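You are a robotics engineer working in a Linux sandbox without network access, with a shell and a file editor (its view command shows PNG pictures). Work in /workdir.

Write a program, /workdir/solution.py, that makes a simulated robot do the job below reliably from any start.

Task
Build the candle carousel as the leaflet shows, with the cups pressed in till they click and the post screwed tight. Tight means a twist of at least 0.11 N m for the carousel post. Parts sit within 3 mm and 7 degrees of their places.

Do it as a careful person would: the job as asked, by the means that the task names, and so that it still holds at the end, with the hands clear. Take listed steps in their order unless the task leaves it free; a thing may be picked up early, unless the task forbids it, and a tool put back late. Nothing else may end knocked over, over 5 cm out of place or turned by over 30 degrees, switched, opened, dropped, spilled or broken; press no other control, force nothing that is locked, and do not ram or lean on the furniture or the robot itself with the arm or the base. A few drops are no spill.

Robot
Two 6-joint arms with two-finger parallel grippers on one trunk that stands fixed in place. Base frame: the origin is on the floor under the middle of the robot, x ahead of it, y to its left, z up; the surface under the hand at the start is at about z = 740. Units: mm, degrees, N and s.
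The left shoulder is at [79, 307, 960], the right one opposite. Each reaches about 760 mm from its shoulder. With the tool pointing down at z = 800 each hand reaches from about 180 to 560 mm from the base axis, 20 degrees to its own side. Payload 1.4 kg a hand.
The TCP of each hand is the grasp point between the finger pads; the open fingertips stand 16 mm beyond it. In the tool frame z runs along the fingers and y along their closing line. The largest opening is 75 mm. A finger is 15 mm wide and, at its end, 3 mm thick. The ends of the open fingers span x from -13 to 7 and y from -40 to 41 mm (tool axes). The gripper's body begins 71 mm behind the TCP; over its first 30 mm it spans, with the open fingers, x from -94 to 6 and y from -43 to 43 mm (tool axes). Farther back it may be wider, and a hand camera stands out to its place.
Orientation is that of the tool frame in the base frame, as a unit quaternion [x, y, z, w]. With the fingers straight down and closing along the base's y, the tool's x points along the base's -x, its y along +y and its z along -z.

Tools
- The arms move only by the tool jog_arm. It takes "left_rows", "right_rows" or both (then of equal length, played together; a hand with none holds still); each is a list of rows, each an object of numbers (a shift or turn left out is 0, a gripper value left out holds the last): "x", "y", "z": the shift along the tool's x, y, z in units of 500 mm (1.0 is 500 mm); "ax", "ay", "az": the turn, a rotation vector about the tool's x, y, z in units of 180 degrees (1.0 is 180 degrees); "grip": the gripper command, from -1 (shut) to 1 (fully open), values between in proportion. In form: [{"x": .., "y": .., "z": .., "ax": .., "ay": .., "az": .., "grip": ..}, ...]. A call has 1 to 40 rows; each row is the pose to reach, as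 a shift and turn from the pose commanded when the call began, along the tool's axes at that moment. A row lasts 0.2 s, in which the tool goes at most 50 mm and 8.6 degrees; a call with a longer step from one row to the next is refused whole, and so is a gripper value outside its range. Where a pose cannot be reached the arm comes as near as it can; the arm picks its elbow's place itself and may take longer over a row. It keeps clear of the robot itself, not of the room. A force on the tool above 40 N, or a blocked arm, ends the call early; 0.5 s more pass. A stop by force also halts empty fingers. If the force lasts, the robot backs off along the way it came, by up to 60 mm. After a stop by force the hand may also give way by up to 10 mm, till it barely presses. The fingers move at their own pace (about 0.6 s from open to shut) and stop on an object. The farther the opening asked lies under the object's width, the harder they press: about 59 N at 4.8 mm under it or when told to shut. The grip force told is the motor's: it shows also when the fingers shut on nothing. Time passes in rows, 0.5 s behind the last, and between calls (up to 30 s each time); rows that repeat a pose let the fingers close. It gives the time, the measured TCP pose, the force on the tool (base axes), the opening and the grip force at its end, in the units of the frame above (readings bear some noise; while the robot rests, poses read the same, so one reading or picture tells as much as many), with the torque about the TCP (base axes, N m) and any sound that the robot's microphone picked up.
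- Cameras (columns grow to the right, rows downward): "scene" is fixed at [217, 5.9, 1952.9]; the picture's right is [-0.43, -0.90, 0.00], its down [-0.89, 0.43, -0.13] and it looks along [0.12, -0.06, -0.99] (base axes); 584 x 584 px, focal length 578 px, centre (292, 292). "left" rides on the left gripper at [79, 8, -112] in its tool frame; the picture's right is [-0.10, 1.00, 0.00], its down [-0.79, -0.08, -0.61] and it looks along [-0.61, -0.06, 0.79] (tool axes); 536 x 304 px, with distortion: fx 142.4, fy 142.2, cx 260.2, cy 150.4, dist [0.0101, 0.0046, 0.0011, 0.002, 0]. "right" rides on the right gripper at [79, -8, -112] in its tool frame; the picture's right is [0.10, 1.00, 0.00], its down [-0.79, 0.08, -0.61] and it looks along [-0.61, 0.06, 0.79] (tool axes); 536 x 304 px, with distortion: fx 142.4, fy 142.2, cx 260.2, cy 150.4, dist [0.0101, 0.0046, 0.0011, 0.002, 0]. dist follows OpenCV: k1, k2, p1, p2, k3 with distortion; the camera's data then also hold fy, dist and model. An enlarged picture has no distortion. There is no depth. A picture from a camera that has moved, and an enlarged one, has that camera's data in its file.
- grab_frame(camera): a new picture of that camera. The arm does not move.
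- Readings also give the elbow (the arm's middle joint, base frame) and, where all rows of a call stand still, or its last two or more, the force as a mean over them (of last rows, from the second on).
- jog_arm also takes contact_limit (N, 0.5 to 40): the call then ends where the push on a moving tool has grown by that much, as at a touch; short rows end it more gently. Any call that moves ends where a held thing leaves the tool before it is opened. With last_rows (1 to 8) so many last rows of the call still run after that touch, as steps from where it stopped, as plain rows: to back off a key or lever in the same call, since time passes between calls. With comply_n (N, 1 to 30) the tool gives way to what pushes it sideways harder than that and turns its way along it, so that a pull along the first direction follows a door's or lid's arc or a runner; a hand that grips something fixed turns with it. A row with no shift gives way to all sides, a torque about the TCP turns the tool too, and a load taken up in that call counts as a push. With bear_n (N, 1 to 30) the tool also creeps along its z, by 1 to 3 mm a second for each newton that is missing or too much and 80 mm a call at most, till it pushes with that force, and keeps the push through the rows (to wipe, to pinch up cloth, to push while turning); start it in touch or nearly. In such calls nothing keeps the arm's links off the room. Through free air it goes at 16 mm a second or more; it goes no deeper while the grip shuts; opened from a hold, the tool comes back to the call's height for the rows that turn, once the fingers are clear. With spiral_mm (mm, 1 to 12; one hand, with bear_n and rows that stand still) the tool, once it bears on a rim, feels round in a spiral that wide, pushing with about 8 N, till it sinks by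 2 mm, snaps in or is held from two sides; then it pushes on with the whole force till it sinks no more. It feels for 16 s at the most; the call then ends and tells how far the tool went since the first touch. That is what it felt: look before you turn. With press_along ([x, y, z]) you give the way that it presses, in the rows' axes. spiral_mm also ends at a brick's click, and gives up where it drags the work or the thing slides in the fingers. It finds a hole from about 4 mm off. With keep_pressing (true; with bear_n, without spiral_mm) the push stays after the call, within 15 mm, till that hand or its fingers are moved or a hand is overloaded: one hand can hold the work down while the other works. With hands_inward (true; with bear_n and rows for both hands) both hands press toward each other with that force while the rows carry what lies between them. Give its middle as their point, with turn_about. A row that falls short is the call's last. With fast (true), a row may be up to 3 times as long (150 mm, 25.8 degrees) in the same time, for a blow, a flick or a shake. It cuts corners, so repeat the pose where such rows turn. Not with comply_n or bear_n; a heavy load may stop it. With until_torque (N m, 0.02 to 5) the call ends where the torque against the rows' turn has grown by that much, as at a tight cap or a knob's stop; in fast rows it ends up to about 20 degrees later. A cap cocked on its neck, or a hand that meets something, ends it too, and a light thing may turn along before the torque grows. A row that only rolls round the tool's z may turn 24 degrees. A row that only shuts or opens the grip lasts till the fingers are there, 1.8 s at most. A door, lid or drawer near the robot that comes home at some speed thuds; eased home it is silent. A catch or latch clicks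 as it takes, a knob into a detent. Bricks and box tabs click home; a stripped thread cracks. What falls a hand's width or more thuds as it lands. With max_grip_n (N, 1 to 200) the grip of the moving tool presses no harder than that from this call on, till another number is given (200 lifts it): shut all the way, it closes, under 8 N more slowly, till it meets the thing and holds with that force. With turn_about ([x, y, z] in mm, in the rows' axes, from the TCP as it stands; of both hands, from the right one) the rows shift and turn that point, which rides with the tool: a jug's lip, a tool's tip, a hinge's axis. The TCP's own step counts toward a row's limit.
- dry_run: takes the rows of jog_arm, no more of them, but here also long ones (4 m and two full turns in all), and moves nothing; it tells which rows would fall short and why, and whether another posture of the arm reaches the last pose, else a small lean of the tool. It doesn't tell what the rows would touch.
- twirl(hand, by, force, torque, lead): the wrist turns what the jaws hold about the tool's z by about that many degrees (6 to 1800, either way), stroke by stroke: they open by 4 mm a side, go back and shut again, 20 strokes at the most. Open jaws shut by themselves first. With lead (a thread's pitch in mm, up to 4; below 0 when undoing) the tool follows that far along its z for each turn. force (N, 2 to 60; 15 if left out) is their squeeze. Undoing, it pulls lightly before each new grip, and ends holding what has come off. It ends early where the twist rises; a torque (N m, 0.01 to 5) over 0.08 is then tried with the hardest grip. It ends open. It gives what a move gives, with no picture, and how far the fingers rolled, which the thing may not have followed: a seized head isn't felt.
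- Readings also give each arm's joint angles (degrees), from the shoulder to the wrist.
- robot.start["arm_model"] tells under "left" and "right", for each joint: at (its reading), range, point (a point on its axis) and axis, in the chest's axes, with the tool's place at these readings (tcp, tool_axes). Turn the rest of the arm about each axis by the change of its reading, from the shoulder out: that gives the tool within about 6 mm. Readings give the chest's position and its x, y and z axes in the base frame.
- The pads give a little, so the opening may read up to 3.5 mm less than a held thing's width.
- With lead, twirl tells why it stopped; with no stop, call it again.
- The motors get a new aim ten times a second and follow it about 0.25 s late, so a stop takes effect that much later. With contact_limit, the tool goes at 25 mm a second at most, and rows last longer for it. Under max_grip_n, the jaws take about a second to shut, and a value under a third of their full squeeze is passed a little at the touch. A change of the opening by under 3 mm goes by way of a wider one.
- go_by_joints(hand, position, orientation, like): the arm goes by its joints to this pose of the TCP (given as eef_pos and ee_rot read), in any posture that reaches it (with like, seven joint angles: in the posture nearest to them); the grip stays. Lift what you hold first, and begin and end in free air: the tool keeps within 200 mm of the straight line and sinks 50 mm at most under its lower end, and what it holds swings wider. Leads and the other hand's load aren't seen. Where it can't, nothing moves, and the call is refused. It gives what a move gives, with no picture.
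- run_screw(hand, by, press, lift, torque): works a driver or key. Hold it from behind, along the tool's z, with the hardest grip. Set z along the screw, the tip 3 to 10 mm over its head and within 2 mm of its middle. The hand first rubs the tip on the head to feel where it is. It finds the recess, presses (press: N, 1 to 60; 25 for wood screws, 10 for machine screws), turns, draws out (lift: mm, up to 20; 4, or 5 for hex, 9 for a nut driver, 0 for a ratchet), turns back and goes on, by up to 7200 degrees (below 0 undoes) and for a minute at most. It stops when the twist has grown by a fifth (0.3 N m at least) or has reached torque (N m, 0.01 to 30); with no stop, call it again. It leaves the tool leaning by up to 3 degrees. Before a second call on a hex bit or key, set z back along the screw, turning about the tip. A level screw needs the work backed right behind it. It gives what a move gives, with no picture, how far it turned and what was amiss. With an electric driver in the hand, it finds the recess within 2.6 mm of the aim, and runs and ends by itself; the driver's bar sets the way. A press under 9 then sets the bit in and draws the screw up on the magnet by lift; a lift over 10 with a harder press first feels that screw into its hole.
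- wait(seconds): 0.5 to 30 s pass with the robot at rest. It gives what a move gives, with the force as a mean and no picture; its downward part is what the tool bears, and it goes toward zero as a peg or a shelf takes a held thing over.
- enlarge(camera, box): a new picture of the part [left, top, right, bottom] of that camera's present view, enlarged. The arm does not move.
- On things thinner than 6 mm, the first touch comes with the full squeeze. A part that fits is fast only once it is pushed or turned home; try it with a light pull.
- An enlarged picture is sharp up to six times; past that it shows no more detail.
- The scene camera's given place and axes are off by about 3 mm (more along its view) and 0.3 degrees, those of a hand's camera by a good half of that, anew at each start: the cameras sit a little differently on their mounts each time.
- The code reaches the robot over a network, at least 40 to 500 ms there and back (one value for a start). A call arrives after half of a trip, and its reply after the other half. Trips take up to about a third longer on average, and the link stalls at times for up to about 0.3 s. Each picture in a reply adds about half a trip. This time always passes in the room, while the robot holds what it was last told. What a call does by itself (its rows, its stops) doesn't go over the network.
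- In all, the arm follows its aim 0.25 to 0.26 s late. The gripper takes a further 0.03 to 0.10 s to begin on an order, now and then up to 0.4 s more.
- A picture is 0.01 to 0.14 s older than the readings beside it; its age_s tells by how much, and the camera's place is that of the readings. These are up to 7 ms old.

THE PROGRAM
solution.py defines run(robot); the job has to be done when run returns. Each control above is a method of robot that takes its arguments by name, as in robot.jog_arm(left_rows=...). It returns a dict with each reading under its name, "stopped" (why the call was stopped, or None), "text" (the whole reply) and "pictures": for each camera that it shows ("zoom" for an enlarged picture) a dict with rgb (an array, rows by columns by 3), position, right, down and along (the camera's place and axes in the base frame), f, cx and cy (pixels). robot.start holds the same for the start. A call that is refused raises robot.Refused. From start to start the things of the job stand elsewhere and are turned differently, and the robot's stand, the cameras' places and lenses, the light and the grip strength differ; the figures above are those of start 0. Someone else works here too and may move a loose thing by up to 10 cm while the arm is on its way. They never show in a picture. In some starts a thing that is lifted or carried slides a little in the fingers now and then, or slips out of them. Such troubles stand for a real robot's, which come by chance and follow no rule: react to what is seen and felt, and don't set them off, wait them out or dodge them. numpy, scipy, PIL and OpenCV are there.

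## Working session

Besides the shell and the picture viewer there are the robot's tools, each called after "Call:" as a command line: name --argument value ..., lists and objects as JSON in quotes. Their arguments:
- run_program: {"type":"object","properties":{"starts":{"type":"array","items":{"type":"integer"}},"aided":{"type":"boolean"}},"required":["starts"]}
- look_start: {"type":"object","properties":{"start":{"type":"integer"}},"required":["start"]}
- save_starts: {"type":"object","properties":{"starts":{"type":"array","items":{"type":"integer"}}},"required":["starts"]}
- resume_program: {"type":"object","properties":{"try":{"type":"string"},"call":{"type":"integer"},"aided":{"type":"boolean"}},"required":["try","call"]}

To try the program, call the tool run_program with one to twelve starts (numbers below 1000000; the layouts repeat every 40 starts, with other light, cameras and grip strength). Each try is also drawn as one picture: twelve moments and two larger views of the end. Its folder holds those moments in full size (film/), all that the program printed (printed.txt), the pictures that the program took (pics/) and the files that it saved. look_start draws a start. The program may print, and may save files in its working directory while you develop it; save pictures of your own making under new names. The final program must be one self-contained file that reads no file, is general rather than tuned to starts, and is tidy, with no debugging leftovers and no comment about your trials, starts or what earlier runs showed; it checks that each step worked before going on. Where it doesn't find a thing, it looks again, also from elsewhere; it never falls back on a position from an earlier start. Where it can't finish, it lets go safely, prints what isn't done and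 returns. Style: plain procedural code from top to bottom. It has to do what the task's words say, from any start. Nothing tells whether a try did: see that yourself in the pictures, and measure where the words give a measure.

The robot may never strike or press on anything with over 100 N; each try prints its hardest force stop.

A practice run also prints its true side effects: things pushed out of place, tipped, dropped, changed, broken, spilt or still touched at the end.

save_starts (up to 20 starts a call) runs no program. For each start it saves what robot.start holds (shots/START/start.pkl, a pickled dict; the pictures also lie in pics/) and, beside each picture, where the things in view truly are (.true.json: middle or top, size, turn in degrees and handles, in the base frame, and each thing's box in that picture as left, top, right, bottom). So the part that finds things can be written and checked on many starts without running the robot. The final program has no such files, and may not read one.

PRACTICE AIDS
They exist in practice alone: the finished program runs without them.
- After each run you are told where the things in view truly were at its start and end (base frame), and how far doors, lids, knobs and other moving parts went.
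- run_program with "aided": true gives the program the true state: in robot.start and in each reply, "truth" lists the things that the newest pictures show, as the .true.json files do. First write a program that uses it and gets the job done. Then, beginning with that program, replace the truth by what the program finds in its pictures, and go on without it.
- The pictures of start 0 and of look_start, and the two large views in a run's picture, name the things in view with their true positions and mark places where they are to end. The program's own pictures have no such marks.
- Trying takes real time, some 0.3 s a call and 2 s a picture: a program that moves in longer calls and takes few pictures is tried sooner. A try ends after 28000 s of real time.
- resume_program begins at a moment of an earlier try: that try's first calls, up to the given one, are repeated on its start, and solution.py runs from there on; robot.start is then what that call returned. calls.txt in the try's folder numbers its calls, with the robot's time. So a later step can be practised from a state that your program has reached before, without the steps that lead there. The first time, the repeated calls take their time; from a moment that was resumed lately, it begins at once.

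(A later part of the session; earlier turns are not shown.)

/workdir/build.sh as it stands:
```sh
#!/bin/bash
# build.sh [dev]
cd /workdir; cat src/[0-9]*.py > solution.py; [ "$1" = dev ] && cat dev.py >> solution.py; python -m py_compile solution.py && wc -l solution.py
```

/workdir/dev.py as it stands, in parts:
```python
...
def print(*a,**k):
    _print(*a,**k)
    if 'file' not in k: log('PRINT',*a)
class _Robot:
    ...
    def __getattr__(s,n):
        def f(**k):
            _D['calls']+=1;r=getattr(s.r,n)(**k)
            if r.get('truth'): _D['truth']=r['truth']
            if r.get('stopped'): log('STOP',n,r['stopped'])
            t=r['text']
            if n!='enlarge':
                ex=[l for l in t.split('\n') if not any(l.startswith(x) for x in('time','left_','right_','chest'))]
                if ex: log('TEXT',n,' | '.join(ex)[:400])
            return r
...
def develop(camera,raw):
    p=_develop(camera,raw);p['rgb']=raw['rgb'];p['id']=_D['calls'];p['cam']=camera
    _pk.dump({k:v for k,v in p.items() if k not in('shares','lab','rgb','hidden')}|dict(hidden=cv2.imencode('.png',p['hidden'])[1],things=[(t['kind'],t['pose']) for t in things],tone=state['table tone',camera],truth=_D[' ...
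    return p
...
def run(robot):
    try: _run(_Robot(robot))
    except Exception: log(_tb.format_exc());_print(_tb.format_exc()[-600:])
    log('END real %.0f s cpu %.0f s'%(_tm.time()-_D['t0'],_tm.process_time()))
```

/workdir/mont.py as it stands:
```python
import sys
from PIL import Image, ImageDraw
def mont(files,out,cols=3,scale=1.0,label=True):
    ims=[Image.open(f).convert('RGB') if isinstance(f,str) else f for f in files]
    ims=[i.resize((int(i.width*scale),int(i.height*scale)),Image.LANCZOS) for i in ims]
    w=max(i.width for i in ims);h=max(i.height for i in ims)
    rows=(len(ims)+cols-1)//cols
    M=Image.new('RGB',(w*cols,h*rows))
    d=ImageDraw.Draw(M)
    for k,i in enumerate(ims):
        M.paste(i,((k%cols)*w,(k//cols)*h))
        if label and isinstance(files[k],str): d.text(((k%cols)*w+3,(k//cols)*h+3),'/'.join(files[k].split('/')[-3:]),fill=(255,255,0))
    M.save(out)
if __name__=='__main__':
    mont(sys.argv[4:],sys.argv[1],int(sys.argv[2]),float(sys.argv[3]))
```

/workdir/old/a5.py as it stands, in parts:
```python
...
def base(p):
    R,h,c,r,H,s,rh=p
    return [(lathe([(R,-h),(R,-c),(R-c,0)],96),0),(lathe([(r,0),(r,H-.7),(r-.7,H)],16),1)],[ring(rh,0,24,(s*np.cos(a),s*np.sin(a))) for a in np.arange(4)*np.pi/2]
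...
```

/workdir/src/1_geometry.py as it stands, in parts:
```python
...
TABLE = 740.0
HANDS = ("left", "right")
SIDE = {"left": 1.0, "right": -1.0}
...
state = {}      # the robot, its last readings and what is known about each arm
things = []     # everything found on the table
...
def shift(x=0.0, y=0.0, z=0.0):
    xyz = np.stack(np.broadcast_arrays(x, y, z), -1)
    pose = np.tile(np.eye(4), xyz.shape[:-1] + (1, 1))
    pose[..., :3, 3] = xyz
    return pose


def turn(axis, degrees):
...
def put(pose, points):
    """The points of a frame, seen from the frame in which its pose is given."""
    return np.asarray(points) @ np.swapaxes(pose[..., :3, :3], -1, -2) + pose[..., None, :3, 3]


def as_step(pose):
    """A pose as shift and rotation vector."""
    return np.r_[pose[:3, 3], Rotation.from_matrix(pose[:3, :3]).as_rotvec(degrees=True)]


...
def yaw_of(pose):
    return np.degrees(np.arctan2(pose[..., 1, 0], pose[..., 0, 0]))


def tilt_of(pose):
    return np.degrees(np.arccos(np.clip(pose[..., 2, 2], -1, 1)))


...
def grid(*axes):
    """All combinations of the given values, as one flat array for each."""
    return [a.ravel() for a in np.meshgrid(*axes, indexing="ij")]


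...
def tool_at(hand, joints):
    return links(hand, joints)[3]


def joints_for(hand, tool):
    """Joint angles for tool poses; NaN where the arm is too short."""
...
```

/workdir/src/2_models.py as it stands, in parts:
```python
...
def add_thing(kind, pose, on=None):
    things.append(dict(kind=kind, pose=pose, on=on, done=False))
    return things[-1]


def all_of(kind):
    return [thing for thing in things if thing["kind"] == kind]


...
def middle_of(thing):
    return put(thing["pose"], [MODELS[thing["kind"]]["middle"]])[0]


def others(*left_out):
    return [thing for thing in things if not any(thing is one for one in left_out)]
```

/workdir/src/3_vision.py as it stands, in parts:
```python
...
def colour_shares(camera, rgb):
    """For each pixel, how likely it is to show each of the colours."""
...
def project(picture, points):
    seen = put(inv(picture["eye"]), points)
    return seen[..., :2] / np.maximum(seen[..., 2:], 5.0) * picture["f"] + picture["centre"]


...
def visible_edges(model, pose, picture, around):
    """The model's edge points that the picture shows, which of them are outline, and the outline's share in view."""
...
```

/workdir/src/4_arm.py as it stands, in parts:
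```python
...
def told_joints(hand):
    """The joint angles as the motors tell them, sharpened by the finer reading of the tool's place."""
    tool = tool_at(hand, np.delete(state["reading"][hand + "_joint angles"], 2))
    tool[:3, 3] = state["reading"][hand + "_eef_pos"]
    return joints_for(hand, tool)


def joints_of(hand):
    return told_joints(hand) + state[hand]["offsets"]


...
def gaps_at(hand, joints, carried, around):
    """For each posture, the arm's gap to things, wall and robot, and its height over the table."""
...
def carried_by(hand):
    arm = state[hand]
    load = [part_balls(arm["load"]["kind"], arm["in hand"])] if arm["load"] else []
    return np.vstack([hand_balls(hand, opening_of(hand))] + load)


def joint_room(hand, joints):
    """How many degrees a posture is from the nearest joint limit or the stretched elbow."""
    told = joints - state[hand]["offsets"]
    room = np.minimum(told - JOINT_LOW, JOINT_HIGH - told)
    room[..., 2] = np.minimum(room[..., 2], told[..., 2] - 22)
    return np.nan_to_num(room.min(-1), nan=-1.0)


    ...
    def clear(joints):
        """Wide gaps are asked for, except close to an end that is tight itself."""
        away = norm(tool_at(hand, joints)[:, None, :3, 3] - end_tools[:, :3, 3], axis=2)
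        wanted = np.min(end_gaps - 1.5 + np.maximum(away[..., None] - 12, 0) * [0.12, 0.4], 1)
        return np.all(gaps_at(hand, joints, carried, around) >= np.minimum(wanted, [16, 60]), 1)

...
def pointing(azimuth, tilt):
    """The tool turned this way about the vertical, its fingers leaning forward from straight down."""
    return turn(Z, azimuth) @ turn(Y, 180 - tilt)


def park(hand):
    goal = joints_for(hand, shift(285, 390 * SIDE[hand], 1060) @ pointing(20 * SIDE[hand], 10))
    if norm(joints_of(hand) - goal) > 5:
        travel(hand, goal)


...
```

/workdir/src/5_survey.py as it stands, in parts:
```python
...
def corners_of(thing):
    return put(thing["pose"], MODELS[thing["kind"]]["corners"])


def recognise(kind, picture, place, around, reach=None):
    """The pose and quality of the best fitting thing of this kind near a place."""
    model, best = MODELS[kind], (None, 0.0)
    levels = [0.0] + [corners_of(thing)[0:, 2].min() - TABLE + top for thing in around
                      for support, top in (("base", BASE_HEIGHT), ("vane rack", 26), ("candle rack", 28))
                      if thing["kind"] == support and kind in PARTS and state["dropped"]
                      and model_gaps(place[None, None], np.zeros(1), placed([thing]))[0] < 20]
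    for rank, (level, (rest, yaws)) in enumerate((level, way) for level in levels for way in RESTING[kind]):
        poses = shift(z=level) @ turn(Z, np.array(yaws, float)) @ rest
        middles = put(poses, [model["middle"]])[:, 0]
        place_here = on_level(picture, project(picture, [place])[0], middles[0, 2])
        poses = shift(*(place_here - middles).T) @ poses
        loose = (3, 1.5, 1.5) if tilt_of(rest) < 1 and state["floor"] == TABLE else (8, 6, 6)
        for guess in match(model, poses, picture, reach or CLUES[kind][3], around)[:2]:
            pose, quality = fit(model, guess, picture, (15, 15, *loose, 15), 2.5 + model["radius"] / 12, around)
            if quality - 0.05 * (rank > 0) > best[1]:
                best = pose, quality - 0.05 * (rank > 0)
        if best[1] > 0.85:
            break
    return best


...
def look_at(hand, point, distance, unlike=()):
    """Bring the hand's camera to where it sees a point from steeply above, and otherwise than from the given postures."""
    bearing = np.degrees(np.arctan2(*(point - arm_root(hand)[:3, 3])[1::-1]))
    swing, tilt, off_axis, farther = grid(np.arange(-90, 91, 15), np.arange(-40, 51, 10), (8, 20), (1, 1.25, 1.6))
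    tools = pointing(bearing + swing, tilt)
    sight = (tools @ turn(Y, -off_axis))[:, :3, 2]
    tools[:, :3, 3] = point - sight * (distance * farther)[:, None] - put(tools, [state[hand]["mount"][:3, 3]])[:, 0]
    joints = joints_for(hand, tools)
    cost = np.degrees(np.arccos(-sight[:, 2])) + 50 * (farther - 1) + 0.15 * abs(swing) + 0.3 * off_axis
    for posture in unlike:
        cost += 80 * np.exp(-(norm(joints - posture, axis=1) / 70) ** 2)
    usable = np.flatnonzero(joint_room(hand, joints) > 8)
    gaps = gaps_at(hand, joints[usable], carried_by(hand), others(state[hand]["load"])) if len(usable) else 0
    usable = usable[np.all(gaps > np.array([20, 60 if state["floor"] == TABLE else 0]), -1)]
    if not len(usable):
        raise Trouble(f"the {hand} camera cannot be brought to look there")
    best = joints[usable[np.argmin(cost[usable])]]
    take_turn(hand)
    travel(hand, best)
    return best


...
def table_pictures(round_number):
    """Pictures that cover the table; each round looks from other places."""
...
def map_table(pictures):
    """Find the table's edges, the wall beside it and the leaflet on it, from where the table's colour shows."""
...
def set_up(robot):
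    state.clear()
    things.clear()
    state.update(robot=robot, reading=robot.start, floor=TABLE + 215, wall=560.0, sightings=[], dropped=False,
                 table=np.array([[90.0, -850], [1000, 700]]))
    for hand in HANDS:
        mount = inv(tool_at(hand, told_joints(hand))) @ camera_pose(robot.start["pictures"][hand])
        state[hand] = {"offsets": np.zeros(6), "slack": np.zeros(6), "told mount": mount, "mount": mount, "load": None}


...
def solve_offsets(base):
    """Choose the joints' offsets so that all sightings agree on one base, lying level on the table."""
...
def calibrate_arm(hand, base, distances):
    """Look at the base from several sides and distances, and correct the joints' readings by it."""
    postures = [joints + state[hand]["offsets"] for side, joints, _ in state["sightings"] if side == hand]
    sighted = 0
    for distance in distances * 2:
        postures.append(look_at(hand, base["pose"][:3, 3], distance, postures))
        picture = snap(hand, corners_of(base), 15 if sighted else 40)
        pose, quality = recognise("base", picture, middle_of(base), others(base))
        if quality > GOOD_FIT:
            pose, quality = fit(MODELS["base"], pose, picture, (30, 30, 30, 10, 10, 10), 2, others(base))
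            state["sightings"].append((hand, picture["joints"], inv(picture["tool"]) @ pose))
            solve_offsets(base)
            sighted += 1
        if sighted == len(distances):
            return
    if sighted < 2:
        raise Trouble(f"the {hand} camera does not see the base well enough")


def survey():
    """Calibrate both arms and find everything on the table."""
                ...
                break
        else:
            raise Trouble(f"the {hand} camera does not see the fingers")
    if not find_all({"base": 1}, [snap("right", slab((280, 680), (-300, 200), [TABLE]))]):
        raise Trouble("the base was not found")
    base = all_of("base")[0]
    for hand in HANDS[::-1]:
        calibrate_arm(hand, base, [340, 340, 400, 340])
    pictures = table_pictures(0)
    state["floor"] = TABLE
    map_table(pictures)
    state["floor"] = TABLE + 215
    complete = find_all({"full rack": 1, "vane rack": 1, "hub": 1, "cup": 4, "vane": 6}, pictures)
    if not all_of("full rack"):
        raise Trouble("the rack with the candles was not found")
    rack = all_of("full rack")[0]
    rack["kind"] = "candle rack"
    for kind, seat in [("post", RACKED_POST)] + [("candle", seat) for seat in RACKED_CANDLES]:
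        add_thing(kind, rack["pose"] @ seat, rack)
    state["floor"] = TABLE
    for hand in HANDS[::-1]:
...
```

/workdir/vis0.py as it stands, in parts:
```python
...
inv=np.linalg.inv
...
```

View /workdir/v/a.png

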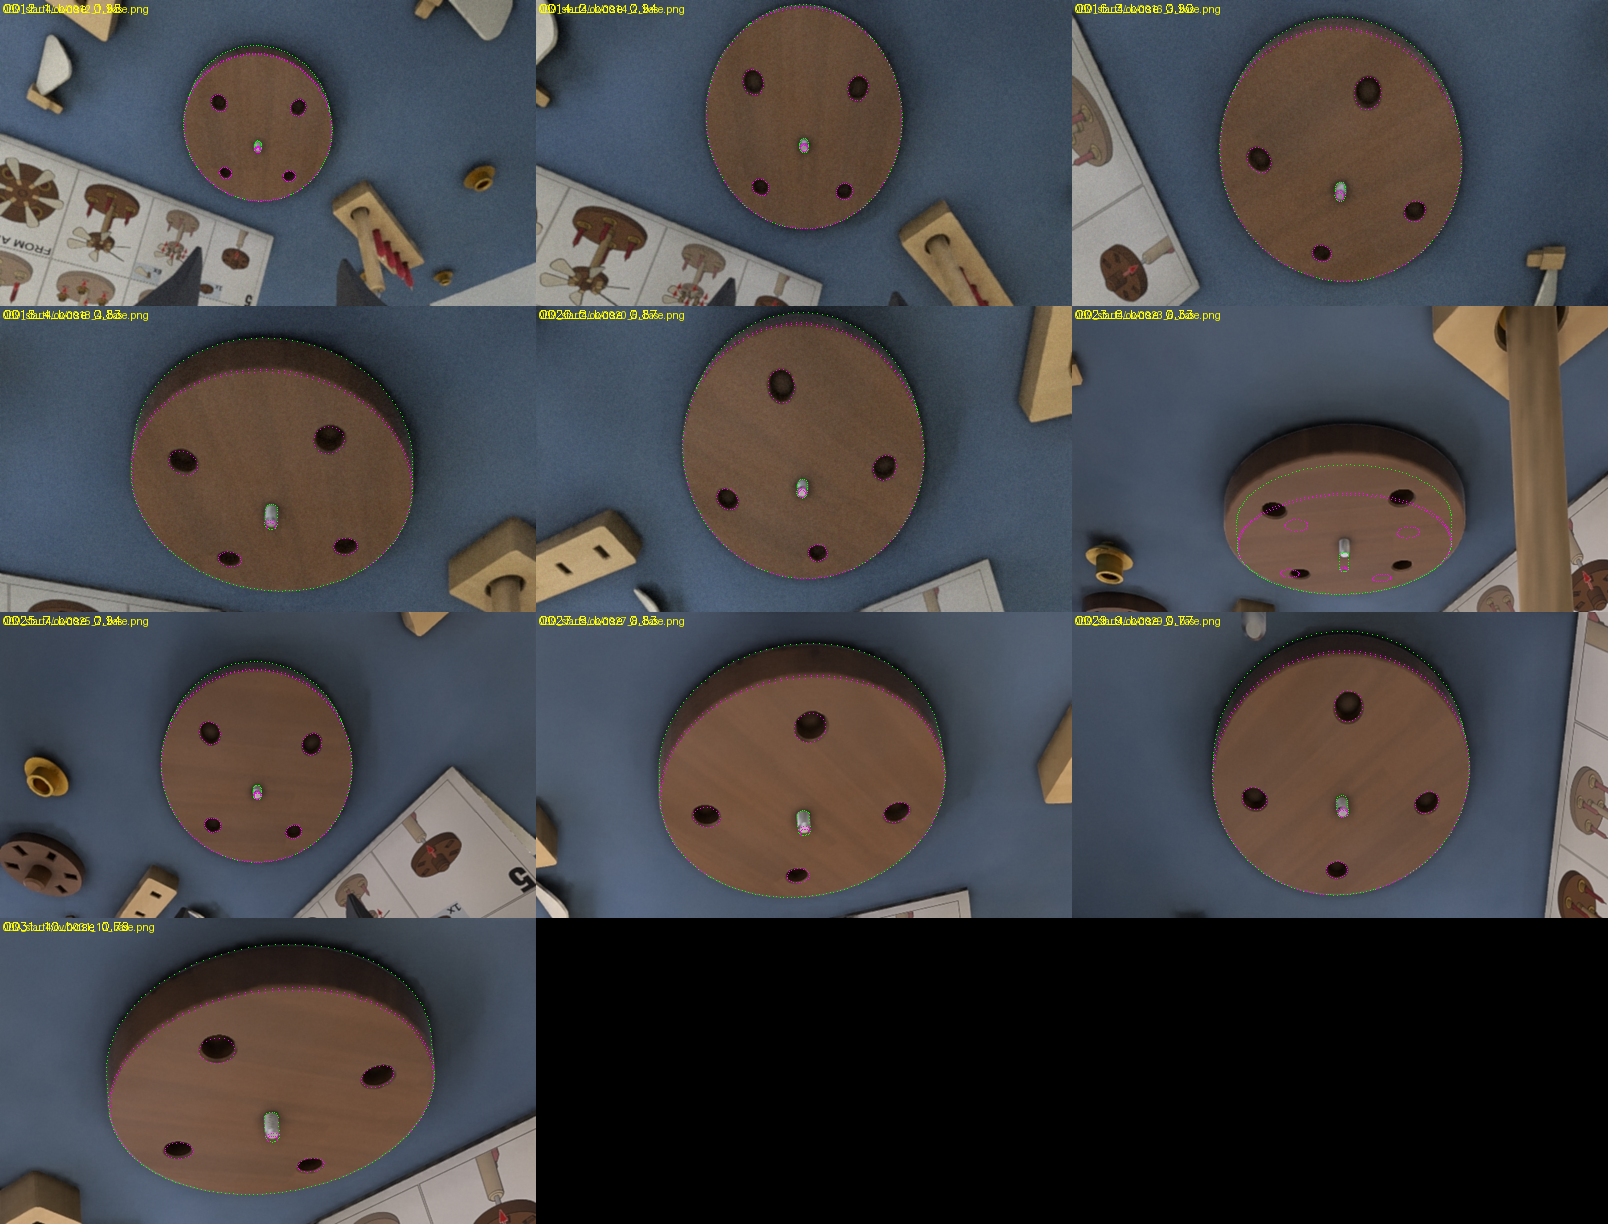

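```bash
cd /workdir && sed -i "s/if not any(l.startswith(x) for x in('time','left_','right_','chest'))/if not any(l.startswith(x) for x in('time','left_','right_','chest','left joints','right joints'))/" dev.py && cat > off.py <<'E'
"""offline harness: loads the sources without run()"""
import glob,pickle,json,time,os,sys
for _f in sorted(glob.glob('/workdir/src/[0-9]*.py')): exec(compile(open(_f).read(),_f,'exec'))
np.set_printoptions(precision=2,suppress=True,linewidth=170)
class Fake:
    def __init__(s,start): s.start=start
def set_joints(hand,q):
    q=q-state[hand]['offsets'];state['reading']=dict(state['reading']);state['reading'][hand+'_joint angles']=np.insert(q,2,0);state['reading'][hand+'_eef_pos']=tool_at(hand,q)[:3,3]
def fake_start(n):
    set_up(Fake(pickle.load(open(f'/workdir/shots/{n}/start.pkl','rb'))))
    for h in HANDS: set_joints(h,joints_for(h, shift(285, 390 * SIDE[h], 1060) @ pointing(20 * SIDE[h], 10)))
def load_checkpoint(f):
    s,t,start=pickle.load(open(f,'rb'));state.clear();state.update(s,robot=Fake(start));things[:]=t
def load_pic(run,i,set_things=True):
    p=pickle.load(open(f'{run}/ov/{i:04d}.pkl','rb'));rgb=cv2.imread(glob.glob(f'{run}/pics/{i:03d}_zoom.png')[0])[...,::-1].copy()
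    state['table tone',p['cam']]=p['tone'];p['rgb']=rgb;p['hidden']=cv2.imdecode(p['hidden'],0);p['shares']=colour_shares(p['cam'],rgb)
    p['lab']=cv2.GaussianBlur(cv2.cvtColor(rgb.astype(np.float32)/255,cv2.COLOR_RGB2Lab),(0,0),0.8)
    if set_things: things.clear();[add_thing(*t) for t in p['things']]
    return p
from PIL import Image
from mont import mont
def draw(picture,items,k=1,around=()):
    im=cv2.resize(picture['rgb'],None,fx=k,fy=k,interpolation=cv2.INTER_CUBIC)
    for model,pose in items:
        index,outline,_=visible_edges(model,pose,picture,around)
        for (u,v),o in zip(project(picture,put(pose,model['point'][index]))*k,outline): im[int(v),int(u)]=(0,255,0) if o else (255,0,255)
    return Image.fromarray(im)
def euler(T): return Rotation.from_matrix(T[:3,:3]).as_euler('ZYX',degrees=True)
E
cat > /tmp/p.py <<'E'
exec(open('off.py').read())
fake_start(4);hand='left'
point=np.array([230,280,740.]);distance=340
swing, tilt, off_axis, farther = grid(np.arange(-90, 91, 15), np.arange(-40, 51, 10), (8, 20), (1, 1.25, 1.6))
tools = pointing(swing, tilt)
sight = (tools @ turn(Y, -off_axis))[:, :3, 2]
tools[:, :3, 3] = point - sight * (distance * farther)[:, None] - put(tools, [state[hand]["mount"][:3, 3]])[:, 0]
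joints = joints_for(hand, tools);u=np.flatnonzero(joint_room(hand,joints)>8)
g=gaps_at(hand,joints[u],carried_by(hand),[])
for i in np.argsort(-g.min(1))[:12]: print(swing[u[i]],tilt[u[i]],off_axis[u[i]],farther[u[i]],joints[u[i]].round(),g[i],tools[u[i],:3,3])
print(gaps_at(hand,joints_of(hand)[None],carried_by(hand),[]),joints_of(hand))
E
python /tmp/p.py
```

```text
-75 10 8 1.0 [ 10. -25. 126.  75.  81. -65.] [25.   -7.16] [219.97 286.18 965.52]
-60 10 8 1.0 [ 10. -25. 126.  72.  82. -50.] [25.   -7.16] [218.72 283.38 965.52]
-45 10 8 1.0 [ 10. -25. 126.  70.  84. -35.] [25.   -7.16] [218.23 280.34 965.52]
0 10 8 1.0 [  9. -24. 126.  68.  92.   9.] [20.81 -7.16] [221.43 271.92 965.52]
-15 10 8 1.0 [ 10. -24. 126.  68.  89.  -5.] [22.1  -7.16] [219.63 274.41 965.52]
90 10 8 1.0 [  5. -21. 123.  78. 100.  95.] [25.   -7.16] [238.08 271.43 965.52]
45 10 8 1.0 [  7. -22. 124.  71.  98.  51.] [25.   -7.16] [229.66 268.23 965.52]
60 10 8 1.0 [  6. -21. 124.  73.  99.  66.] [25.   -7.16] [232.72 268.54 965.52]
15 10 8 1.0 [  8. -23. 125.  69.  94.  23.] [25.   -7.16] [223.82 269.97 965.52]
-30 10 8 1.0 [ 10. -25. 126.  69.  87. -20.] [25.   -7.16] [218.54 277.28 965.52]
30 10 8 1.0 [  8. -23. 125.  70.  96.  37.] [25.   -7.16] [226.62 268.72 965.52]
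75 10 8 1.0 [  5. -21. 124.  76. 100.  80.] [25.   -7.16] [235.59 269.63 965.52]
[[25.   87.32]] [-21.7   -3.27  88.36  84.91  89.7   -1.67]
```

```bash
cd /workdir && python - <<'E'
s=open('src/5_survey.py').read()
s=s.replace('''    swing, tilt, off_axis, farther = grid(np.arange(-90, 91, 15), np.arange(-40, 51, 10), (8, 20), (1, 1.25, 1.6))
''','''    swing, tilt, off_axis, farther = grid(np.arange(-90, 91, 22.5), np.arange(-40, 51, 6), (6, 13, 20),
                                          (1, 1.1, 1.25, 1.45, 1.7))
''').replace("joint_room(hand, joints) > 8)","joint_room(hand, joints) > 5)")
s=s.replace("floor=TABLE + 215, wall","floor=TABLE + 232, wall")
s=s.replace('''    pictures = table_pictures(0)
    state["floor"] = TABLE
    map_table(pictures)
    state["floor"] = TABLE + 215
''','''    state["floor"] = TABLE + 212
    pictures = table_pictures(0)
    map_table(pictures)
''')
s=s.replace('''if tilt_of(rest) < 1 and state["floor"] == TABLE else''','''if tilt_of(rest) < 1 and kind != "base" else''')
s=s.replace("corners_of(thing)[0:, 2]","corners_of(thing)[:, 2]")
s=s.replace('''    for distance in distances * 2:
        postures.append(look_at(hand, base["pose"][:3, 3], distance, postures))''','''    for distance in distances * 2:
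        postures.append(look_at(hand, base["pose"][:3, 3], distance, postures))''')
s=s.replace('''recognise("base", picture, middle_of(base), others(base))''','''recognise("base", picture, middle_of(base), others(base), 60)''')
open('src/5_survey.py','w').write(s)
s=open('src/4_arm.py').read()
s=s.replace("shift(285, 390 * SIDE[hand], 1060) @ pointing(20 * SIDE[hand], 10)","shift(300, 390 * SIDE[hand], 1060) @ pointing(20 * SIDE[hand], 20)")
open('src/4_arm.py','w').write(s)
E
sed -i 's/shift(285, 390 \* SIDE\[h\], 1060) @ pointing(20 \* SIDE\[h\], 10)/shift(300, 390 * SIDE[h], 1060) @ pointing(20 * SIDE[h], 20)/' off.py; ./build.sh dev
```

```text
1092 solution.py
```

Call:
run_program --starts '[4,17,8]' --aided true

```text
start 4: the program ran to its end; ended at 138 s after 72 calls; force stops 0; side effects: none; picture: runs/010_start4/film.png
truly, at the start (base frame, mm): carousel base middle [407.0, -97.0, 756.0], turned -149.0 degrees; small red candle middle [443.0, 262.0, 788.0], turned -102.0 degrees; small red candle middle [435.0, 223.0, 788.0], turned -102.0 degrees; small red candle middle [427.0, 184.0, 788.0], turned -102.0 degrees; small red candle middle [419.0, 145.0, 788.0], turned -102.0 degrees; rotor hub middle [258.0, -343.0, 762.0], turned -159.0 degrees; rotor vane middle [290.0, -470.0, 750.0], turned -137.0 degrees; rotor vane middle [203.0, -10.0, 750.0], turned 106.0 degrees; rotor vane middle [479.0, -313.0, 750.0], turned 160.0 degrees; rotor vane middle [377.0, -630.0, 750.0], turned -94.0 degrees; rotor vane middle [481.0, -424.0, 750.0], turned 77.0 degrees; rotor vane middle [404.0, -541.0, 770.0], turned -3.0 degrees; candle cup middle [275.0, 188.0, 754.0], turned 147.0 degrees; candle cup middle [523.0, 263.0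, 754.0], turned -32.0 degrees; candle cup middle [432.0, 396.0, 754.0], turned -126.0 degrees; candle cup middle [242.0, -214.0, 754.0], turned 119.0 degrees
truly, at the end (base frame, mm): carousel base middle [407.0, -97.0, 756.0], turned -149.0 degrees; small red candle middle [443.0, 262.0, 788.0], turned -102.0 degrees; small red candle middle [435.0, 223.0, 788.0], turned -102.0 degrees; small red candle middle [427.0, 184.0, 788.0], turned -102.0 degrees; small red candle middle [419.0, 145.0, 788.0], turned -102.0 degrees; rotor hub middle [258.0, -343.0, 762.0], turned -159.0 degrees; rotor vane middle [290.0, -470.0, 750.0], turned -137.0 degrees; rotor vane middle [203.0, -10.0, 750.0], turned 106.0 degrees; rotor vane middle [479.0, -313.0, 750.0], turned 160.0 degrees; rotor vane middle [377.0, -630.0, 750.0], turned -94.0 degrees; rotor vane middle [481.0, -424.0, 750.0], turned 77.0 degrees; rotor vane middle [404.0, -541.0, 770.0], turned -3.0 degrees; candle cup middle [275.0, 188.0, 754.0], turned 147.0 degrees; candle cup middle [523.0, 263.0, 754.0], turned -32.0 degrees; candle cup middle [432.0, 396.0, 754.0], turned -126.0 degrees; candle cup middle [242.0, -214.0, 754.0], turned 119.0 degrees
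True

start 17: the program ran to its end; ended at 3 s after 1 calls; force stops 0; side effects: none; picture: runs/010_start17/film.png
truly, at the start (base frame, mm): carousel base middle [594.0, 56.0, 756.0], turned -83.0 degrees; small red candle middle [498.0, 402.0, 788.0], turned -114.0 degrees; small red candle middle [482.0, 365.0, 788.0], turned -114.0 degrees; small red candle middle [466.0, 329.0, 788.0], turned -114.0 degrees; small red candle middle [450.0, 292.0, 788.0], turned -114.0 degrees; rotor hub middle [394.0, -86.0, 762.0], turned 24.0 degrees; rotor vane middle [423.0, 67.0, 750.0], turned 144.0 degrees; rotor vane middle [529.0, -444.0, 750.0], turned 122.0 degrees; rotor vane middle [630.0, -108.0, 750.0], turned 75.0 degrees; rotor vane middle [648.0, -334.0, 750.0], turned -90.0 degrees; rotor vane middle [577.0, -251.0, 750.0], turned -113.0 degrees; rotor vane middle [421.0, -251.0, 750.0], turned -73.0 degrees; candle cup middle [317.0, 45.0, 754.0], turned -118.0 degrees; candle cup middle [637.0, 327.0, 754.0], turned 126.0 degrees; candle cup middle [691.0, 495.0, 754.0], turned 89.0 degrees; candle cup middle [329.0, 300.0, 754.0], turned -27.0 degrees
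truly, at the end (base frame, mm): carousel base middle [594.0, 56.0, 756.0], turned -83.0 degrees; small red candle middle [498.0, 402.0, 788.0], turned -114.0 degrees; small red candle middle [482.0, 365.0, 788.0], turned -114.0 degrees; small red candle middle [466.0, 329.0, 788.0], turned -114.0 degrees; small red candle middle [450.0, 292.0, 788.0], turned -114.0 degrees; rotor hub middle [394.0, -86.0, 762.0], turned 24.0 degrees; rotor vane middle [423.0, 67.0, 750.0], turned 144.0 degrees; rotor vane middle [529.0, -444.0, 750.0], turned 122.0 degrees; rotor vane middle [630.0, -108.0, 750.0], turned 75.0 degrees; rotor vane middle [648.0, -334.0, 750.0], turned -90.0 degrees; rotor vane middle [577.0, -251.0, 750.0], turned -113.0 degrees; rotor vane middle [421.0, -251.0, 750.0], turned -73.0 degrees; candle cup middle [317.0, 45.0, 754.0], turned -118.0 degrees; candle cup middle [637.0, 327.0, 754.0], turned 126.0 degrees; candle cup middle [691.0, 495.0, 754.0], turned 89.0 degrees; candle cup middle [329.0, 300.0, 754.0], turned -27.0 degrees
n
    print(survey())
          ~~~~~~^^
  File "solution.py", line 1087, in survey
    r=_survey();dump_things();log('table',state['table'].ravel());checkpoint('survey');return r
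  File "solution.py", line 995, in survey
    move(hand, shift(z=70) @ tool_of(hand), 30)
    ~~~~^^^^^^^^^^^^^^^^^^^^^^^^^^^^^^^^^^^^^^^
  File "solution.py", line 599, in move
    stopped = follow(hand, line_to(hand, goal), pace)["stopped"]
                           ~~~~~~~^^^^^^^^^^^^
  File "solution.py", line 593, in line_to
    raise Trouble("out of the arm's reach")
<run_path>.Trouble: out of the arm's reach

start 8: the program ran to its end; ended at 0 s after 0 calls; force stops 0; side effects: none; picture: runs/010_start8/film.png
truly, at the start (base frame, mm): carousel base middle [448.0, -1.0, 756.0], turned -89.0 degrees; small red candle middle [488.0, 333.0, 788.0], turned -92.0 degrees; small red candle middle [486.0, 293.0, 788.0], turned -92.0 degrees; small red candle middle [484.0, 253.0, 788.0], turned -92.0 degrees; small red candle middle [482.0, 213.0, 788.0], turned -92.0 degrees; rotor hub middle [269.0, -196.0, 762.0], turned 163.0 degrees; rotor vane middle [352.0, -408.0, 750.0], turned -64.0 degrees; rotor vane middle [440.0, -196.0, 763.0], turned -160.0 degrees; rotor vane middle [563.0, -145.0, 750.0], turned -43.0 degrees; rotor vane middle [539.0, -334.0, 750.0], turned -127.0 degrees; rotor vane middle [551.0, -410.0, 750.0], turned -4.0 degrees; rotor vane middle [280.0, -77.0, 750.0], turned 67.0 degrees; candle cup middle [388.0, 279.0, 754.0], turned -83.0 degrees; candle cup middle [376.0, 140.0, 754.0], turned 111.0 degrees; candle cup middle [429.0, 482.0, 754.0], turned 28.0 degrees; candle cup middle [576.0, 258.0, 754.0], turned 88.0 degrees
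truly, at the end (base frame, mm): carousel base middle [448.0, -1.0, 756.0], turned -89.0 degrees; small red candle middle [488.0, 333.0, 788.0], turned -92.0 degrees; small red candle middle [486.0, 293.0, 788.0], turned -92.0 degrees; small red candle middle [484.0, 253.0, 788.0], turned -92.0 degrees; small red candle middle [482.0, 213.0, 788.0], turned -92.0 degrees; rotor hub middle [269.0, -196.0, 762.0], turned 163.0 degrees; rotor vane middle [352.0, -408.0, 750.0], turned -64.0 degrees; rotor vane middle [440.0, -196.0, 763.0], turned -160.0 degrees; rotor vane middle [563.0, -145.0, 750.0], turned -43.0 degrees; rotor vane middle [539.0, -334.0, 750.0], turned -127.0 degrees; rotor vane middle [551.0, -410.0, 750.0], turned -4.0 degrees; rotor vane middle [280.0, -77.0, 750.0], turned 67.0 degrees; candle cup middle [388.0, 279.0, 754.0], turned -83.0 degrees; candle cup middle [376.0, 140.0, 754.0], turned 111.0 degrees; candle cup middle [429.0, 482.0, 754.0], turned 28.0 degrees; candle cup middle [576.0, 258.0, 754.0], turned 88.0 degrees
n
    print(survey())
          ~~~~~~^^
  File "solution.py", line 1087, in survey
    r=_survey();dump_things();log('table',state['table'].ravel());checkpoint('survey');return r
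  File "solution.py", line 995, in survey
    move(hand, shift(z=70) @ tool_of(hand), 30)
    ~~~~^^^^^^^^^^^^^^^^^^^^^^^^^^^^^^^^^^^^^^^
  File "solution.py", line 599, in move
    stopped = follow(hand, line_to(hand, goal), pace)["stopped"]
                           ~~~~~~~^^^^^^^^^^^^
  File "solution.py", line 593, in line_to
    raise Trouble("out of the arm's reach")
<run_path>.Trouble: out of the arm's reach
```

```bash
cd /workdir; for s in 4 17 8; do grep -v recognise runs/010_start$s/dev.txt | grep -v offsets | cut -c1-200;  grep offsets runs/010_start$s/dev.txt | sed -n '8p;$p'; done
```

```text
[7] mount left True [  78.04    8.08 -113.11] [  80.83    6.15 -113.04]
[11] mount right True [  79.08   -8.54 -112.49] [  80.33  -10.66 -113.56]
[72] THING base [406.4 -89.8 756.5] [78.  0.  0.]  err [-0.6   7.19  0.5 ] true yaw -149.0 tilt 0
[72] THING leaflet [ 649.2 -152.9  872.5] [8. 0. 0.]  
[72] THING candle rack [410.  186.1 748.5] [-100.    1.    0.]  
[72] THING vane rack [ 382.5 -413.3  751.2] [89.  1. -1.]  
[72] THING hub [ 251.9 -298.4  756.2] [ 180.   -4. -176.]  err [-6.11 44.62 -5.76] true yaw -159.0 tilt 0
[72] THING cup [ 239.4 -212.6  756.2] [-179.   -3. -179.]  err [-2.63  1.37  2.22] true yaw 119.0 tilt 0
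[72] THING cup [505.4 279.8 756. ] [2. 0. 1.]  err [-17.57  16.8    2.05] true yaw -32.0 tilt 0
[72] THING cup [412.6 408.4 751.8] [-178.   -1. -179.]  err [-19.37  12.41  -2.16] true yaw -126.0 tilt 0
[72] THING cup [258.6 197.5 753.5] [180.  -1. 177.]  err [-16.41   9.51  -0.5 ] true yaw 147.0 tilt 0
[72] THING vane [ 297.6 -464.7  747. ] [-136.   -5.  -75.]  err [ 7.63  5.29 -2.97] true yaw -137.0 tilt 76
[72] THING vane [194.8 -11.8 752. ] [108.  -3. -75.]  err [-8.22 -1.79  2.01] true yaw 106.0 tilt 76
[72] THING vane [ 390.5 -623.7  749.9] [-92.  -4. -75.]  err [13.53  6.34 -0.07] true yaw -94.0 tilt 76
[72] THING vane [ 482.6 -305.1  749.9] [162.  -4. -75.]  err [ 3.57  7.85 -0.1 ] true yaw 160.0 tilt 76
[72] THING vane [ 486.1 -414.5  753.3] [ 79.  -5. -76.]  err [5.07 9.51 3.3 ] true yaw 77.0 tilt 76
[72] THING vane [ 415.8 -537.4  766. ] [-0.  2. -1.]  err [11.83  3.65 -3.99] true yaw -3.0 tilt 3
[72] THING post [394.6 101.4 838. ] [-100.    1.    0.]  
[72] THING candle [425.3 274.4 780.6] [-100.    1.    0.]  err [-17.66  12.35  -7.41] true yaw -102.0 tilt 0
[72] THING candle [418.4 235.  780.1] [-100.    1.    0.]  err [-16.58  11.96  -7.89] true yaw -102.0 tilt 0
[72] THING candle [411.5 195.6 779.6] [-100.    1.    0.]  err [-15.49  11.57  -8.38] true yaw -102.0 tilt 0
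[72] THING candle [404.6 156.2 779.1] [-100.    1.    0.]  err [-14.41  11.17  -8.86] true yaw -102.0 tilt 0
[72] table [ 160. -728.  916.  540.]
[72] CHECKPOINT survey
[72] PRINT True
[72] END real 101 s cpu 20 s
[60] offsets [-2.02 -0.66  2.16  2.08 -0.4   1.39] [ 0.54 -0.36  0.82 -1.26 -0.83  0.41] [407.33 -89.86] 78.4
[72] offsets [-2.16  0.55  0.33  3.22 -0.58  1.16] [ 0.59 -0.06  0.41 -1.   -0.81  0.65] [406.4  -89.81] 78.1
[1] Traceback (most recent call last):
  File "solution.py", line 1090, in run
    try: _run(_Robot(robot))
         ~~~~^^^^^^^^^^^^^^^
  File "solution.py", line 1028, in run
    print(survey())
          ~~~~~~^^
  File "solution.py", line 1087, in survey
    r=_survey();dump_things();log('table',state['table'].ravel());checkpoint('survey');return r
  File "solution.py", line 995, in survey
    move(hand, shift(z=70) @ tool_of(hand), 30)
    ~~~~^^^^^^^^^^^^^^^^^^^^^^^^^^^^^^^^^^^^^^^
  File "solution.py", line 599, in move
    stopped = follow(hand, line_to(hand, goal), pace)["stopped"]
                           ~~~~~~~^^^^^^^^^^^^
  File "solution.py", line 593, in line_to
    raise Trouble("out of the arm's reach")
<run_path>.Trouble: out of the arm's reach

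[1] END real 1 s cpu 1 s
[0] Traceback (most recent call last):
  File "solution.py", line 1090, in run
    try: _run(_Robot(robot))
         ~~~~^^^^^^^^^^^^^^^
  File "solution.py", line 1028, in run
    print(survey())
          ~~~~~~^^
  File "solution.py", line 1087, in survey
    r=_survey();dump_things();log('table',state['table'].ravel());checkpoint('survey');return r
  File "solution.py", line 995, in survey
    move(hand, shift(z=70) @ tool_of(hand), 30)
    ~~~~^^^^^^^^^^^^^^^^^^^^^^^^^^^^^^^^^^^^^^^
  File "solution.py", line 599, in move
    stopped = follow(hand, line_to(hand, goal), pace)["stopped"]
                           ~~~~~~~^^^^^^^^^^^^
  File "solution.py", line 593, in line_to
    raise Trouble("out of the arm's reach")
<run_path>.Trouble: out of the arm's reach

[0] END real 0 s cpu 1 s
```

```bash
cd /workdir && cat > /tmp/p.py <<'E'
exec(open('off.py').read())
load_checkpoint('runs/010_start4/survey.pkl')
tr=state['robot'].start['truth'];b=[t for t in tr if 'base' in t['name']][0]
B=shift(*b['centre'][:2],760)@turn(Z,b['yaw']+45)
for hand in HANDS:
    S=[s for s in state['sightings'] if s[0]==hand]
    def E(v):
        o=[]
        for _,q,seen in S:
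            W=tool_at(hand,q+v[:6])@seen;W=W@turn(Z,-90*np.round(yaw_of(inv(B)@W)/90))
            o.append(np.r_[W[:3,3]-B[:3,3],as_step(W@inv(B))[3:]])
        return np.array(o)
    print(hand,'raw');print(np.c_[np.array([s[1] for s in S]).round(),E(np.zeros(6))])
    v=least_squares(lambda v:(E(v)/[1,1,1,.3,.3,.3]).ravel(),np.zeros(6)).x;print(v);print(E(v))
E
python /tmp/p.py; cat old/a2.py
```

```text
left raw
[[ 38.    42.    40.    83.    69.   -52.    10.99 -31.25   8.54   1.93  -3.76 -35.98]
 [ 21.    35.    55.    78.    43.   -94.    19.4  -13.2    6.5   -2.2   -4.44  -0.24]
 [ 81.    24.    72.    66.   132.    67.    -5.47 -31.92  15.12  -2.94  -0.56   0.17]
 [ 43.    25.   110.    -4.    68.   -22.     3.43 -18.39  17.07  -2.59  -4.14  -0.32]
 [ 51.    62.    33.    63.    98.    20.     1.47 -20.16   8.85  -2.62  -3.35  -1.21]
 [ 62.    17.   116.    -1.   116.    22.    -2.1  -21.2   21.04  -2.54  -2.61  -0.05]]
[-2.61  1.21 -0.6   3.12 -0.98  4.32]
[[  0.39  -3.7   -2.49   2.04   2.06 -29.81]
 [  1.14   7.56   1.37  -1.01   2.48   5.15]
 [  1.13  -0.28  -0.49  -2.43   1.25   5.66]
 [ -1.15   2.5    1.58  -1.59   2.18   4.35]
 [ -0.36   1.14  -0.73  -1.66   0.42   5.11]
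 [  1.13  -0.8    2.33  -2.53   1.28   4.62]]
right raw
[[ 31.    22.    68.    76.    90.     2.     1.19  -4.91   1.35  -0.79   0.31   1.9 ]
 [ 16.    21.    75.    82.    71.   -82.    -2.31  -4.56  -1.33  -0.84   0.34   1.91]
 [ 34.   -41.   138.    39.    93.     3.     3.62  -3.89  -1.07  -1.41   0.37   1.61]
 [ 72.     6.    96.    77.   135.    86.     6.91  -2.51   5.88  -1.03   0.29   2.27]
 [ 15.    60.    44.    81.    83.    52.    -3.42  -2.19   1.71  -0.56   1.07   2.51]
 [ 58.    57.    71.    73.   125.   -57.     2.22   0.19   6.74  -1.48   0.83   1.83]
 [ 13.    -2.   155.   -14.    61.   -29.     1.68  -0.16  -1.7   -1.35  -0.09   0.63]]
[-0.49 -0.33  0.77 -0.93 -0.84  1.41]
[[ 1.27  0.96  0.19  0.46  0.49  0.26]
 [-0.36 -1.39 -1.13  0.03  0.56  0.12]
 [ 3.04  1.75 -1.89  0.22  0.79  0.7 ]
 [ 4.33  0.66 -0.06  0.65  0.65  0.8 ]
 [ 0.64  1.47  1.75  0.2   0.95  0.55]
 [ 0.35 -2.73  2.94 -0.2   0.44 -0.04]
 [-0.01  0.73 -0.07  0.02  0.43 -0.22]]
from vis0 import *
from lib0 import fk,SIDE
import pickle
from scipy.optimize import least_squares
res=[r for r in pickle.load(open('a1.pkl','rb')) if r['quality']>0.55]
def FK(h,q): p,R=fk(h,q);return frame(R,p)
def jac(h,q):
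    T=FK(h,q);J=[]
    for j in range(6):
        d=np.zeros(6);d[j]=.01;T2=FK(h,q+d)
        J.append(np.r_[T2[:3,3]-T[:3,3],Rot.from_matrix(T2[:3,:3]@T[:3,:3].T).as_rotvec(degrees=True)]/.01)
    return np.array(J).T
for s in [0,4,9]:
  for h in SIDE:
    rr=[r for r in res if r['s']==s and r['h']==h]
    A=[];b=[]
    for r in rr:
        J=jac(h,r['q']);R=r['H'][:3,:3];Z=np.zeros((3,3))
        e=np.r_[r['Ht'][:3,3]-r['H'][:3,3],Rot.from_matrix(r['Ht'][:3,:3]@R.T).as_rotvec(degrees=True)]
        # express at base centre, where the measurement is exact
        c=(r['H']@frame(None,[0,0,0]))[:3,3]
        Jg=jac(h,r['q']);com=Jg[:3]+np.cross(Jg[3:].T*np.pi/180,R@[-44,0,-110]).T
        flex=J*(-com[2]/8)
        A.append(np.c_[J,np.block([[R,Z],[Z,R]]),flex[:,1:5],np.eye(6)[:,[0,1,5]]]);b.append(e)
    A=np.array(A);b=np.array(b);W=np.array([1,1,1,4,4,4.])
    for name,sig in [('off',[3]*6+[1e-3]*6+[1e-3]*4+[.3]*3),('off+mount',[3]*6+[1.5]*3+[.3]*3+[1e-3]*4+[.3]*3),('all',[3]*6+[1.5]*3+[.3]*3+[2]*4+[.3]*3)]:
        M=(A*W[None,:,None]).reshape(-1,A.shape[2]);y=(b*W).ravel()
        x=np.linalg.solve(M.T@M+np.diag(np.array(sig)**-2.),M.T@y)
        print(s,h,len(rr),name,'rms',np.sqrt(np.mean((b-A@x)**2,0)),x[:16] if name=='all' else x[:6])
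```

```bash
cd /workdir && cat > /tmp/p.py <<'E'
exec(open('off.py').read())
load_checkpoint('runs/010_start4/survey.pkl')
tr=state['robot'].start['truth'];b=[t for t in tr if 'base' in t['name']][0]
B=shift(*b['centre'][:2],760)@turn(Z,b['yaw']+45)
del state['sightings'][4]
for hand in HANDS:
    S=[s for s in state['sightings'] if s[0]==hand]
    def E(v):
        o=[]
        for _,q,seen in S:
            W=tool_at(hand,q+v[:6])@seen;W=W@turn(Z,-90*np.round(yaw_of(inv(B)@W)/90))
            o.append(np.r_[W[:3,3]-B[:3,3],as_step(W@inv(B))[3:]])
        return np.array(o)
    v=least_squares(lambda v:(E(v)/[1,1,1,.3,.3,.3]).ravel(),np.zeros(6)).x;print(v);print(E(v))
base=all_of('base')[0];solve_offsets(base);print(state['left']['offsets'],state['right']['offsets'],base['pose'][:3,3],yaw_of(base['pose']))
E
python /tmp/p.py; grep -v offsets runs/010_start4/dev.txt | grep recognise | cut -c1-150 | sed 's/array//g'| tail -n +10 | head -50;  python mont.py v/a.png 4 0.85 runs/010_start4/pics/0{33,34,36,37,39,40,43,44,46,47,49,50}_zoom.png; ls runs/010_start4/pics | grep png | tr '\n' ' '
```

```text
[-1.36  1.45 -0.85  3.31 -0.52  0.  ]
[[ 2.87  1.18 -1.62 -1.26 -0.62  1.07]
 [-3.61 -0.22  1.46  0.82  0.58  1.4 ]
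 [-0.59 -1.03 -0.03 -0.2  -1.02  0.64]
 [-4.22  2.43 -1.72  0.06 -0.47 -0.05]
 [-2.45 -0.46  2.2   0.72 -0.43  0.9 ]]
[-0.49 -0.33  0.77 -0.93 -0.84  1.41]
[[ 1.27  0.96  0.19  0.46  0.49  0.26]
 [-0.36 -1.39 -1.13  0.03  0.56  0.12]
 [ 3.04  1.75 -1.89  0.22  0.79  0.7 ]
 [ 4.33  0.66 -0.06  0.65  0.65  0.8 ]
 [ 0.64  1.47  1.75  0.2   0.95  0.55]
 [ 0.35 -2.73  2.94 -0.2   0.44 -0.04]
 [-0.01  0.73 -0.07  0.02  0.43 -0.22]]
[-2.1   0.52  0.48  3.16 -0.52  1.11] [ 0.71 -0.06  0.41 -1.   -0.81  0.64] [405.94 -89.08 760.  ] 78.23217234108014
[32] recognise base pic 32 [ 446. -171.  756.] q 0.18 (([ 537.6, -255.2,  757.2]), ([38., -5., -0.])) t36
[34] recognise base pic 34 [ 446. -171.  756.] q 0.81 (([ 414.6, -123.5,  737.1]), ([5., 9., 4.])) t38
[37] recognise base pic 37 [409. -92. 756.] q 0.51 (([407.5, -85.2, 749.5]), ([-11.,   0.,   0.])) t42
[39] recognise base pic 39 [409. -92. 756.] q 0.83 (([410.5, -86.4, 759.3]), ([-10.,   0.,  -1.])) t45
[58] recognise full rack pic 44 [408. 174. 765.] q 0.89 (([413.3, 187.2, 836.5]), ([-100.,    0.,    0.])) t63
[58] recognise full rack pic 54 [ 382. -419.  765.] q 0.02 (([ 303.7, -303. ,  840.5]), ([-90.,  -0.,  -0.])) t63
[58] recognise full rack pic 55 [406. 136. 765.] q 0.82 (([413.1, 177.7, 841.4]), ([-100.,    1.,    0.])) t63
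[58] recognise full rack pic 51 [ 376. -415.  765.] q 0.33 (([ 384.5, -422.4,  844.2]), ([87.,  4., -3.])) t64
[58] recognise full rack pic 55 [ 384. -299.  765.] q 0.06 (([ 425.9, -385.1,  840.4]), ([24., -0.,  0.])) t64
[58] recognise full rack pic 41 [390. 200. 765.] q 0.79 (([407.6, 184.4, 837.1]), ([-100.,    1.,    1.])) t64
[58] recognise full rack pic 45 [418. 249. 765.] q 0.83 (([412.6, 186.8, 836.2]), ([-100.,    1.,    1.])) t65
[58] recognise full rack pic 42 [403. 228. 765.] q 0.94 (([409.3, 185.1, 835. ]), ([-100.,    1.,    0.])) t65
[58] recognise full rack pic 52 [ 377. -308.  765.] q 0.48 (([ 387.9, -372.2,  840.1]), ([89.,  1., -3.])) t65
[58] recognise vane rack pic 54 [ 382. -419.  765.] q 0.88 (([ 384.5, -417.1,  752.5]), ([89., -0.,  0.])) t65
[58] recognise vane rack pic 55 [ 384. -299.  765.] q 0.60 (([ 386.9, -394.7,  749.1]), ([89.,  1., -6.])) t65
[58] recognise vane rack pic 52 [ 377. -308.  765.] q 1.00 (([ 382.5, -413.3,  751.2]), ([89.,  1., -1.])) t66
[58] recognise hub pic 52 [ 255. -330.  760.] q 0.90 (([ 267.9, -342.7,  739.5]), ([ 170.,   40., -169.])) t66
[58] recognise hub pic 41 [ 269. -289.  760.] q 0.92 (([ 251.9, -298.4,  756.2]), ([ 180.,   -4., -176.])) t66
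[58] recognise cup pic 52 [ 239. -212.  755.] q 0.90 (([ 239.4, -212.6,  756.2]), ([-179.,   -3., -179.])) t66
[58] recognise cup pic 41 [258. 198. 755.] q 0.88 (([258.6, 197.5, 753.5]), ([180.,  -1., 177.])) t66
[58] recognise cup pic 45 [411. 408. 755.] q 0.89 (([412.6, 408.4, 751.8]), ([-178.,   -1., -179.])) t66
[58] recognise cup pic 44 [504. 280. 755.] q 0.89 (([505.4, 279.8, 756. ]), ([2., 0., 1.])) t66
[58] recognise vane pic 47 [844. 168. 755.] q 0.19 (([902.4, 130.5, 756.8]), ([ 88.,  15., -70.])) t67
[58] recognise vane pic 52 [186.  -1. 755.] q 0.95 (([194.8, -11.8, 752. ]), ([108.,  -3., -75.])) t67
[58] recognise vane pic 54 [ 394. -636.  755.] q 0.94 (([ 390.5, -623.7,  749.9]), ([-92.,  -4., -75.])) t67
[58] recognise vane pic 45 [801. 261. 755.] q 0.32 (([833.5, 235.5, 748.2]), ([179.,   8., 145.])) t68
[58] recognise vane pic 55 [ 466. -305.  755.] q 0.91 (([ 482.6, -305.1,  749.9]), ([162.,  -4., -75.])) t68
[58] recognise vane pic 58 [772. 442. 755.] q 0.62 (([779. , 520.8, 749.5]), ([143.,   0., -79.])) t69
[58] recognise vane pic 54 [ 483. -402.  755.] q 0.87 (([ 486.1, -414.5,  753.3]), ([ 79.,  -5., -76.])) t69
[58] recognise vane pic 54 [ 433. -549.  755.] q 0.84 (([ 415.8, -537.4,  766. ]), ([-0.,  2., -1.])) t70
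[58] recognise vane pic 51 [ 290. -474.  755.] q 0.96 (([ 297.6, -464.7,  747. ]), ([-136.,   -5.,  -75.])) t70
[58] recognise vane pic 44 [ 469. -283.  755.] q 0.88 (([ 484.1, -297.1,  743.3]), ([163.,  -5., -69.])) t70
[58] recognise vane pic 47 [712.  73. 755.] q 0.77 (([719.9,  43.5, 749. ]), ([116.,  -0., -66.])) t71
[58] recognise vane pic 52 [ 439. -302.  755.] q 0.61 (([ 463.2, -275.8,  750.1]), ([-122.,   21.,  -71.])) t72
[60] recognise base pic 60 [408. -90. 756.] q 0.92 (([404.4, -90.8, 757.7]), ([79., -0.,  1.])) t78
[63] recognise base pic 63 [407. -90. 756.] q 0.88 (([405. , -92. , 758.8]), ([78.,  0.,  1.])) t85
[65] recognise base pic 65 [407. -90. 756.] q 0.80 (([405.4, -89.9, 757.5]), ([77.,  0., -0.])) t89
[68] recognise base pic 68 [407. -90. 756.] q 0.81 (([401.5, -88.9, 758.1]), ([78.,  1., -1.])) t95
[70] recognise base pic 70 [407. -91. 756.] q 0.86 (([405.1, -90.1, 757.9]), ([78.,  0., -0.])) t98
[72] recognise base pic 72 [407. -90. 756.] q 0.72 (([406.1, -89.6, 758.3]), ([78., -0.,  0.])) t100
000_left.png 000_right.png 000_scene.png 009_zoom.png 014_zoom.png 015_zoom.png 017_zoom.png 020_zoom.png 022_zoom.png 025_zoom.png 029_zoom.png 032_zoom.png 035_zoom.png 038_zoom.png 040_zoom.png 043_zoom.png 047_zoom.png 050_zoom.png 052_zoom.png 053_zoom.png 056_zoom.png 057_zoom.png 059_zoom.png 060_zoom.png 064_zoom.png 065_zoom.png 067_zoom.png 068_zoom.png 071_zoom.png 072_zoom.png 075_zoom.png 079_zoom.png 082_zoom.png 086_zoom.png 088_zoom.png 090_zoom.png Traceback (most recent call last):
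  File "/workdir/mont.py", line 15, in <module>
    mont(sys.argv[4:],sys.argv[1],int(sys.argv[2]),float(sys.argv[3]))
    ~~~~^^^^^^^^^^^^^^^^^^^^^^^^^^^^^^^^^^^^^^^^^^^^^^^^^^^^^^^^^^^^^^
  File "/workdir/mont.py", line 4, in mont
    ims=[Image.open(f).convert('RGB') if isinstance(f,str) else f for f in files]
         ~~~~~~~~~~^^^
    fp = builtins.open(filename, "rb")
FileNotFoundError: [Errno 2] No such file or directory: 'runs/010_start4/pics/033_zoom.png'
```

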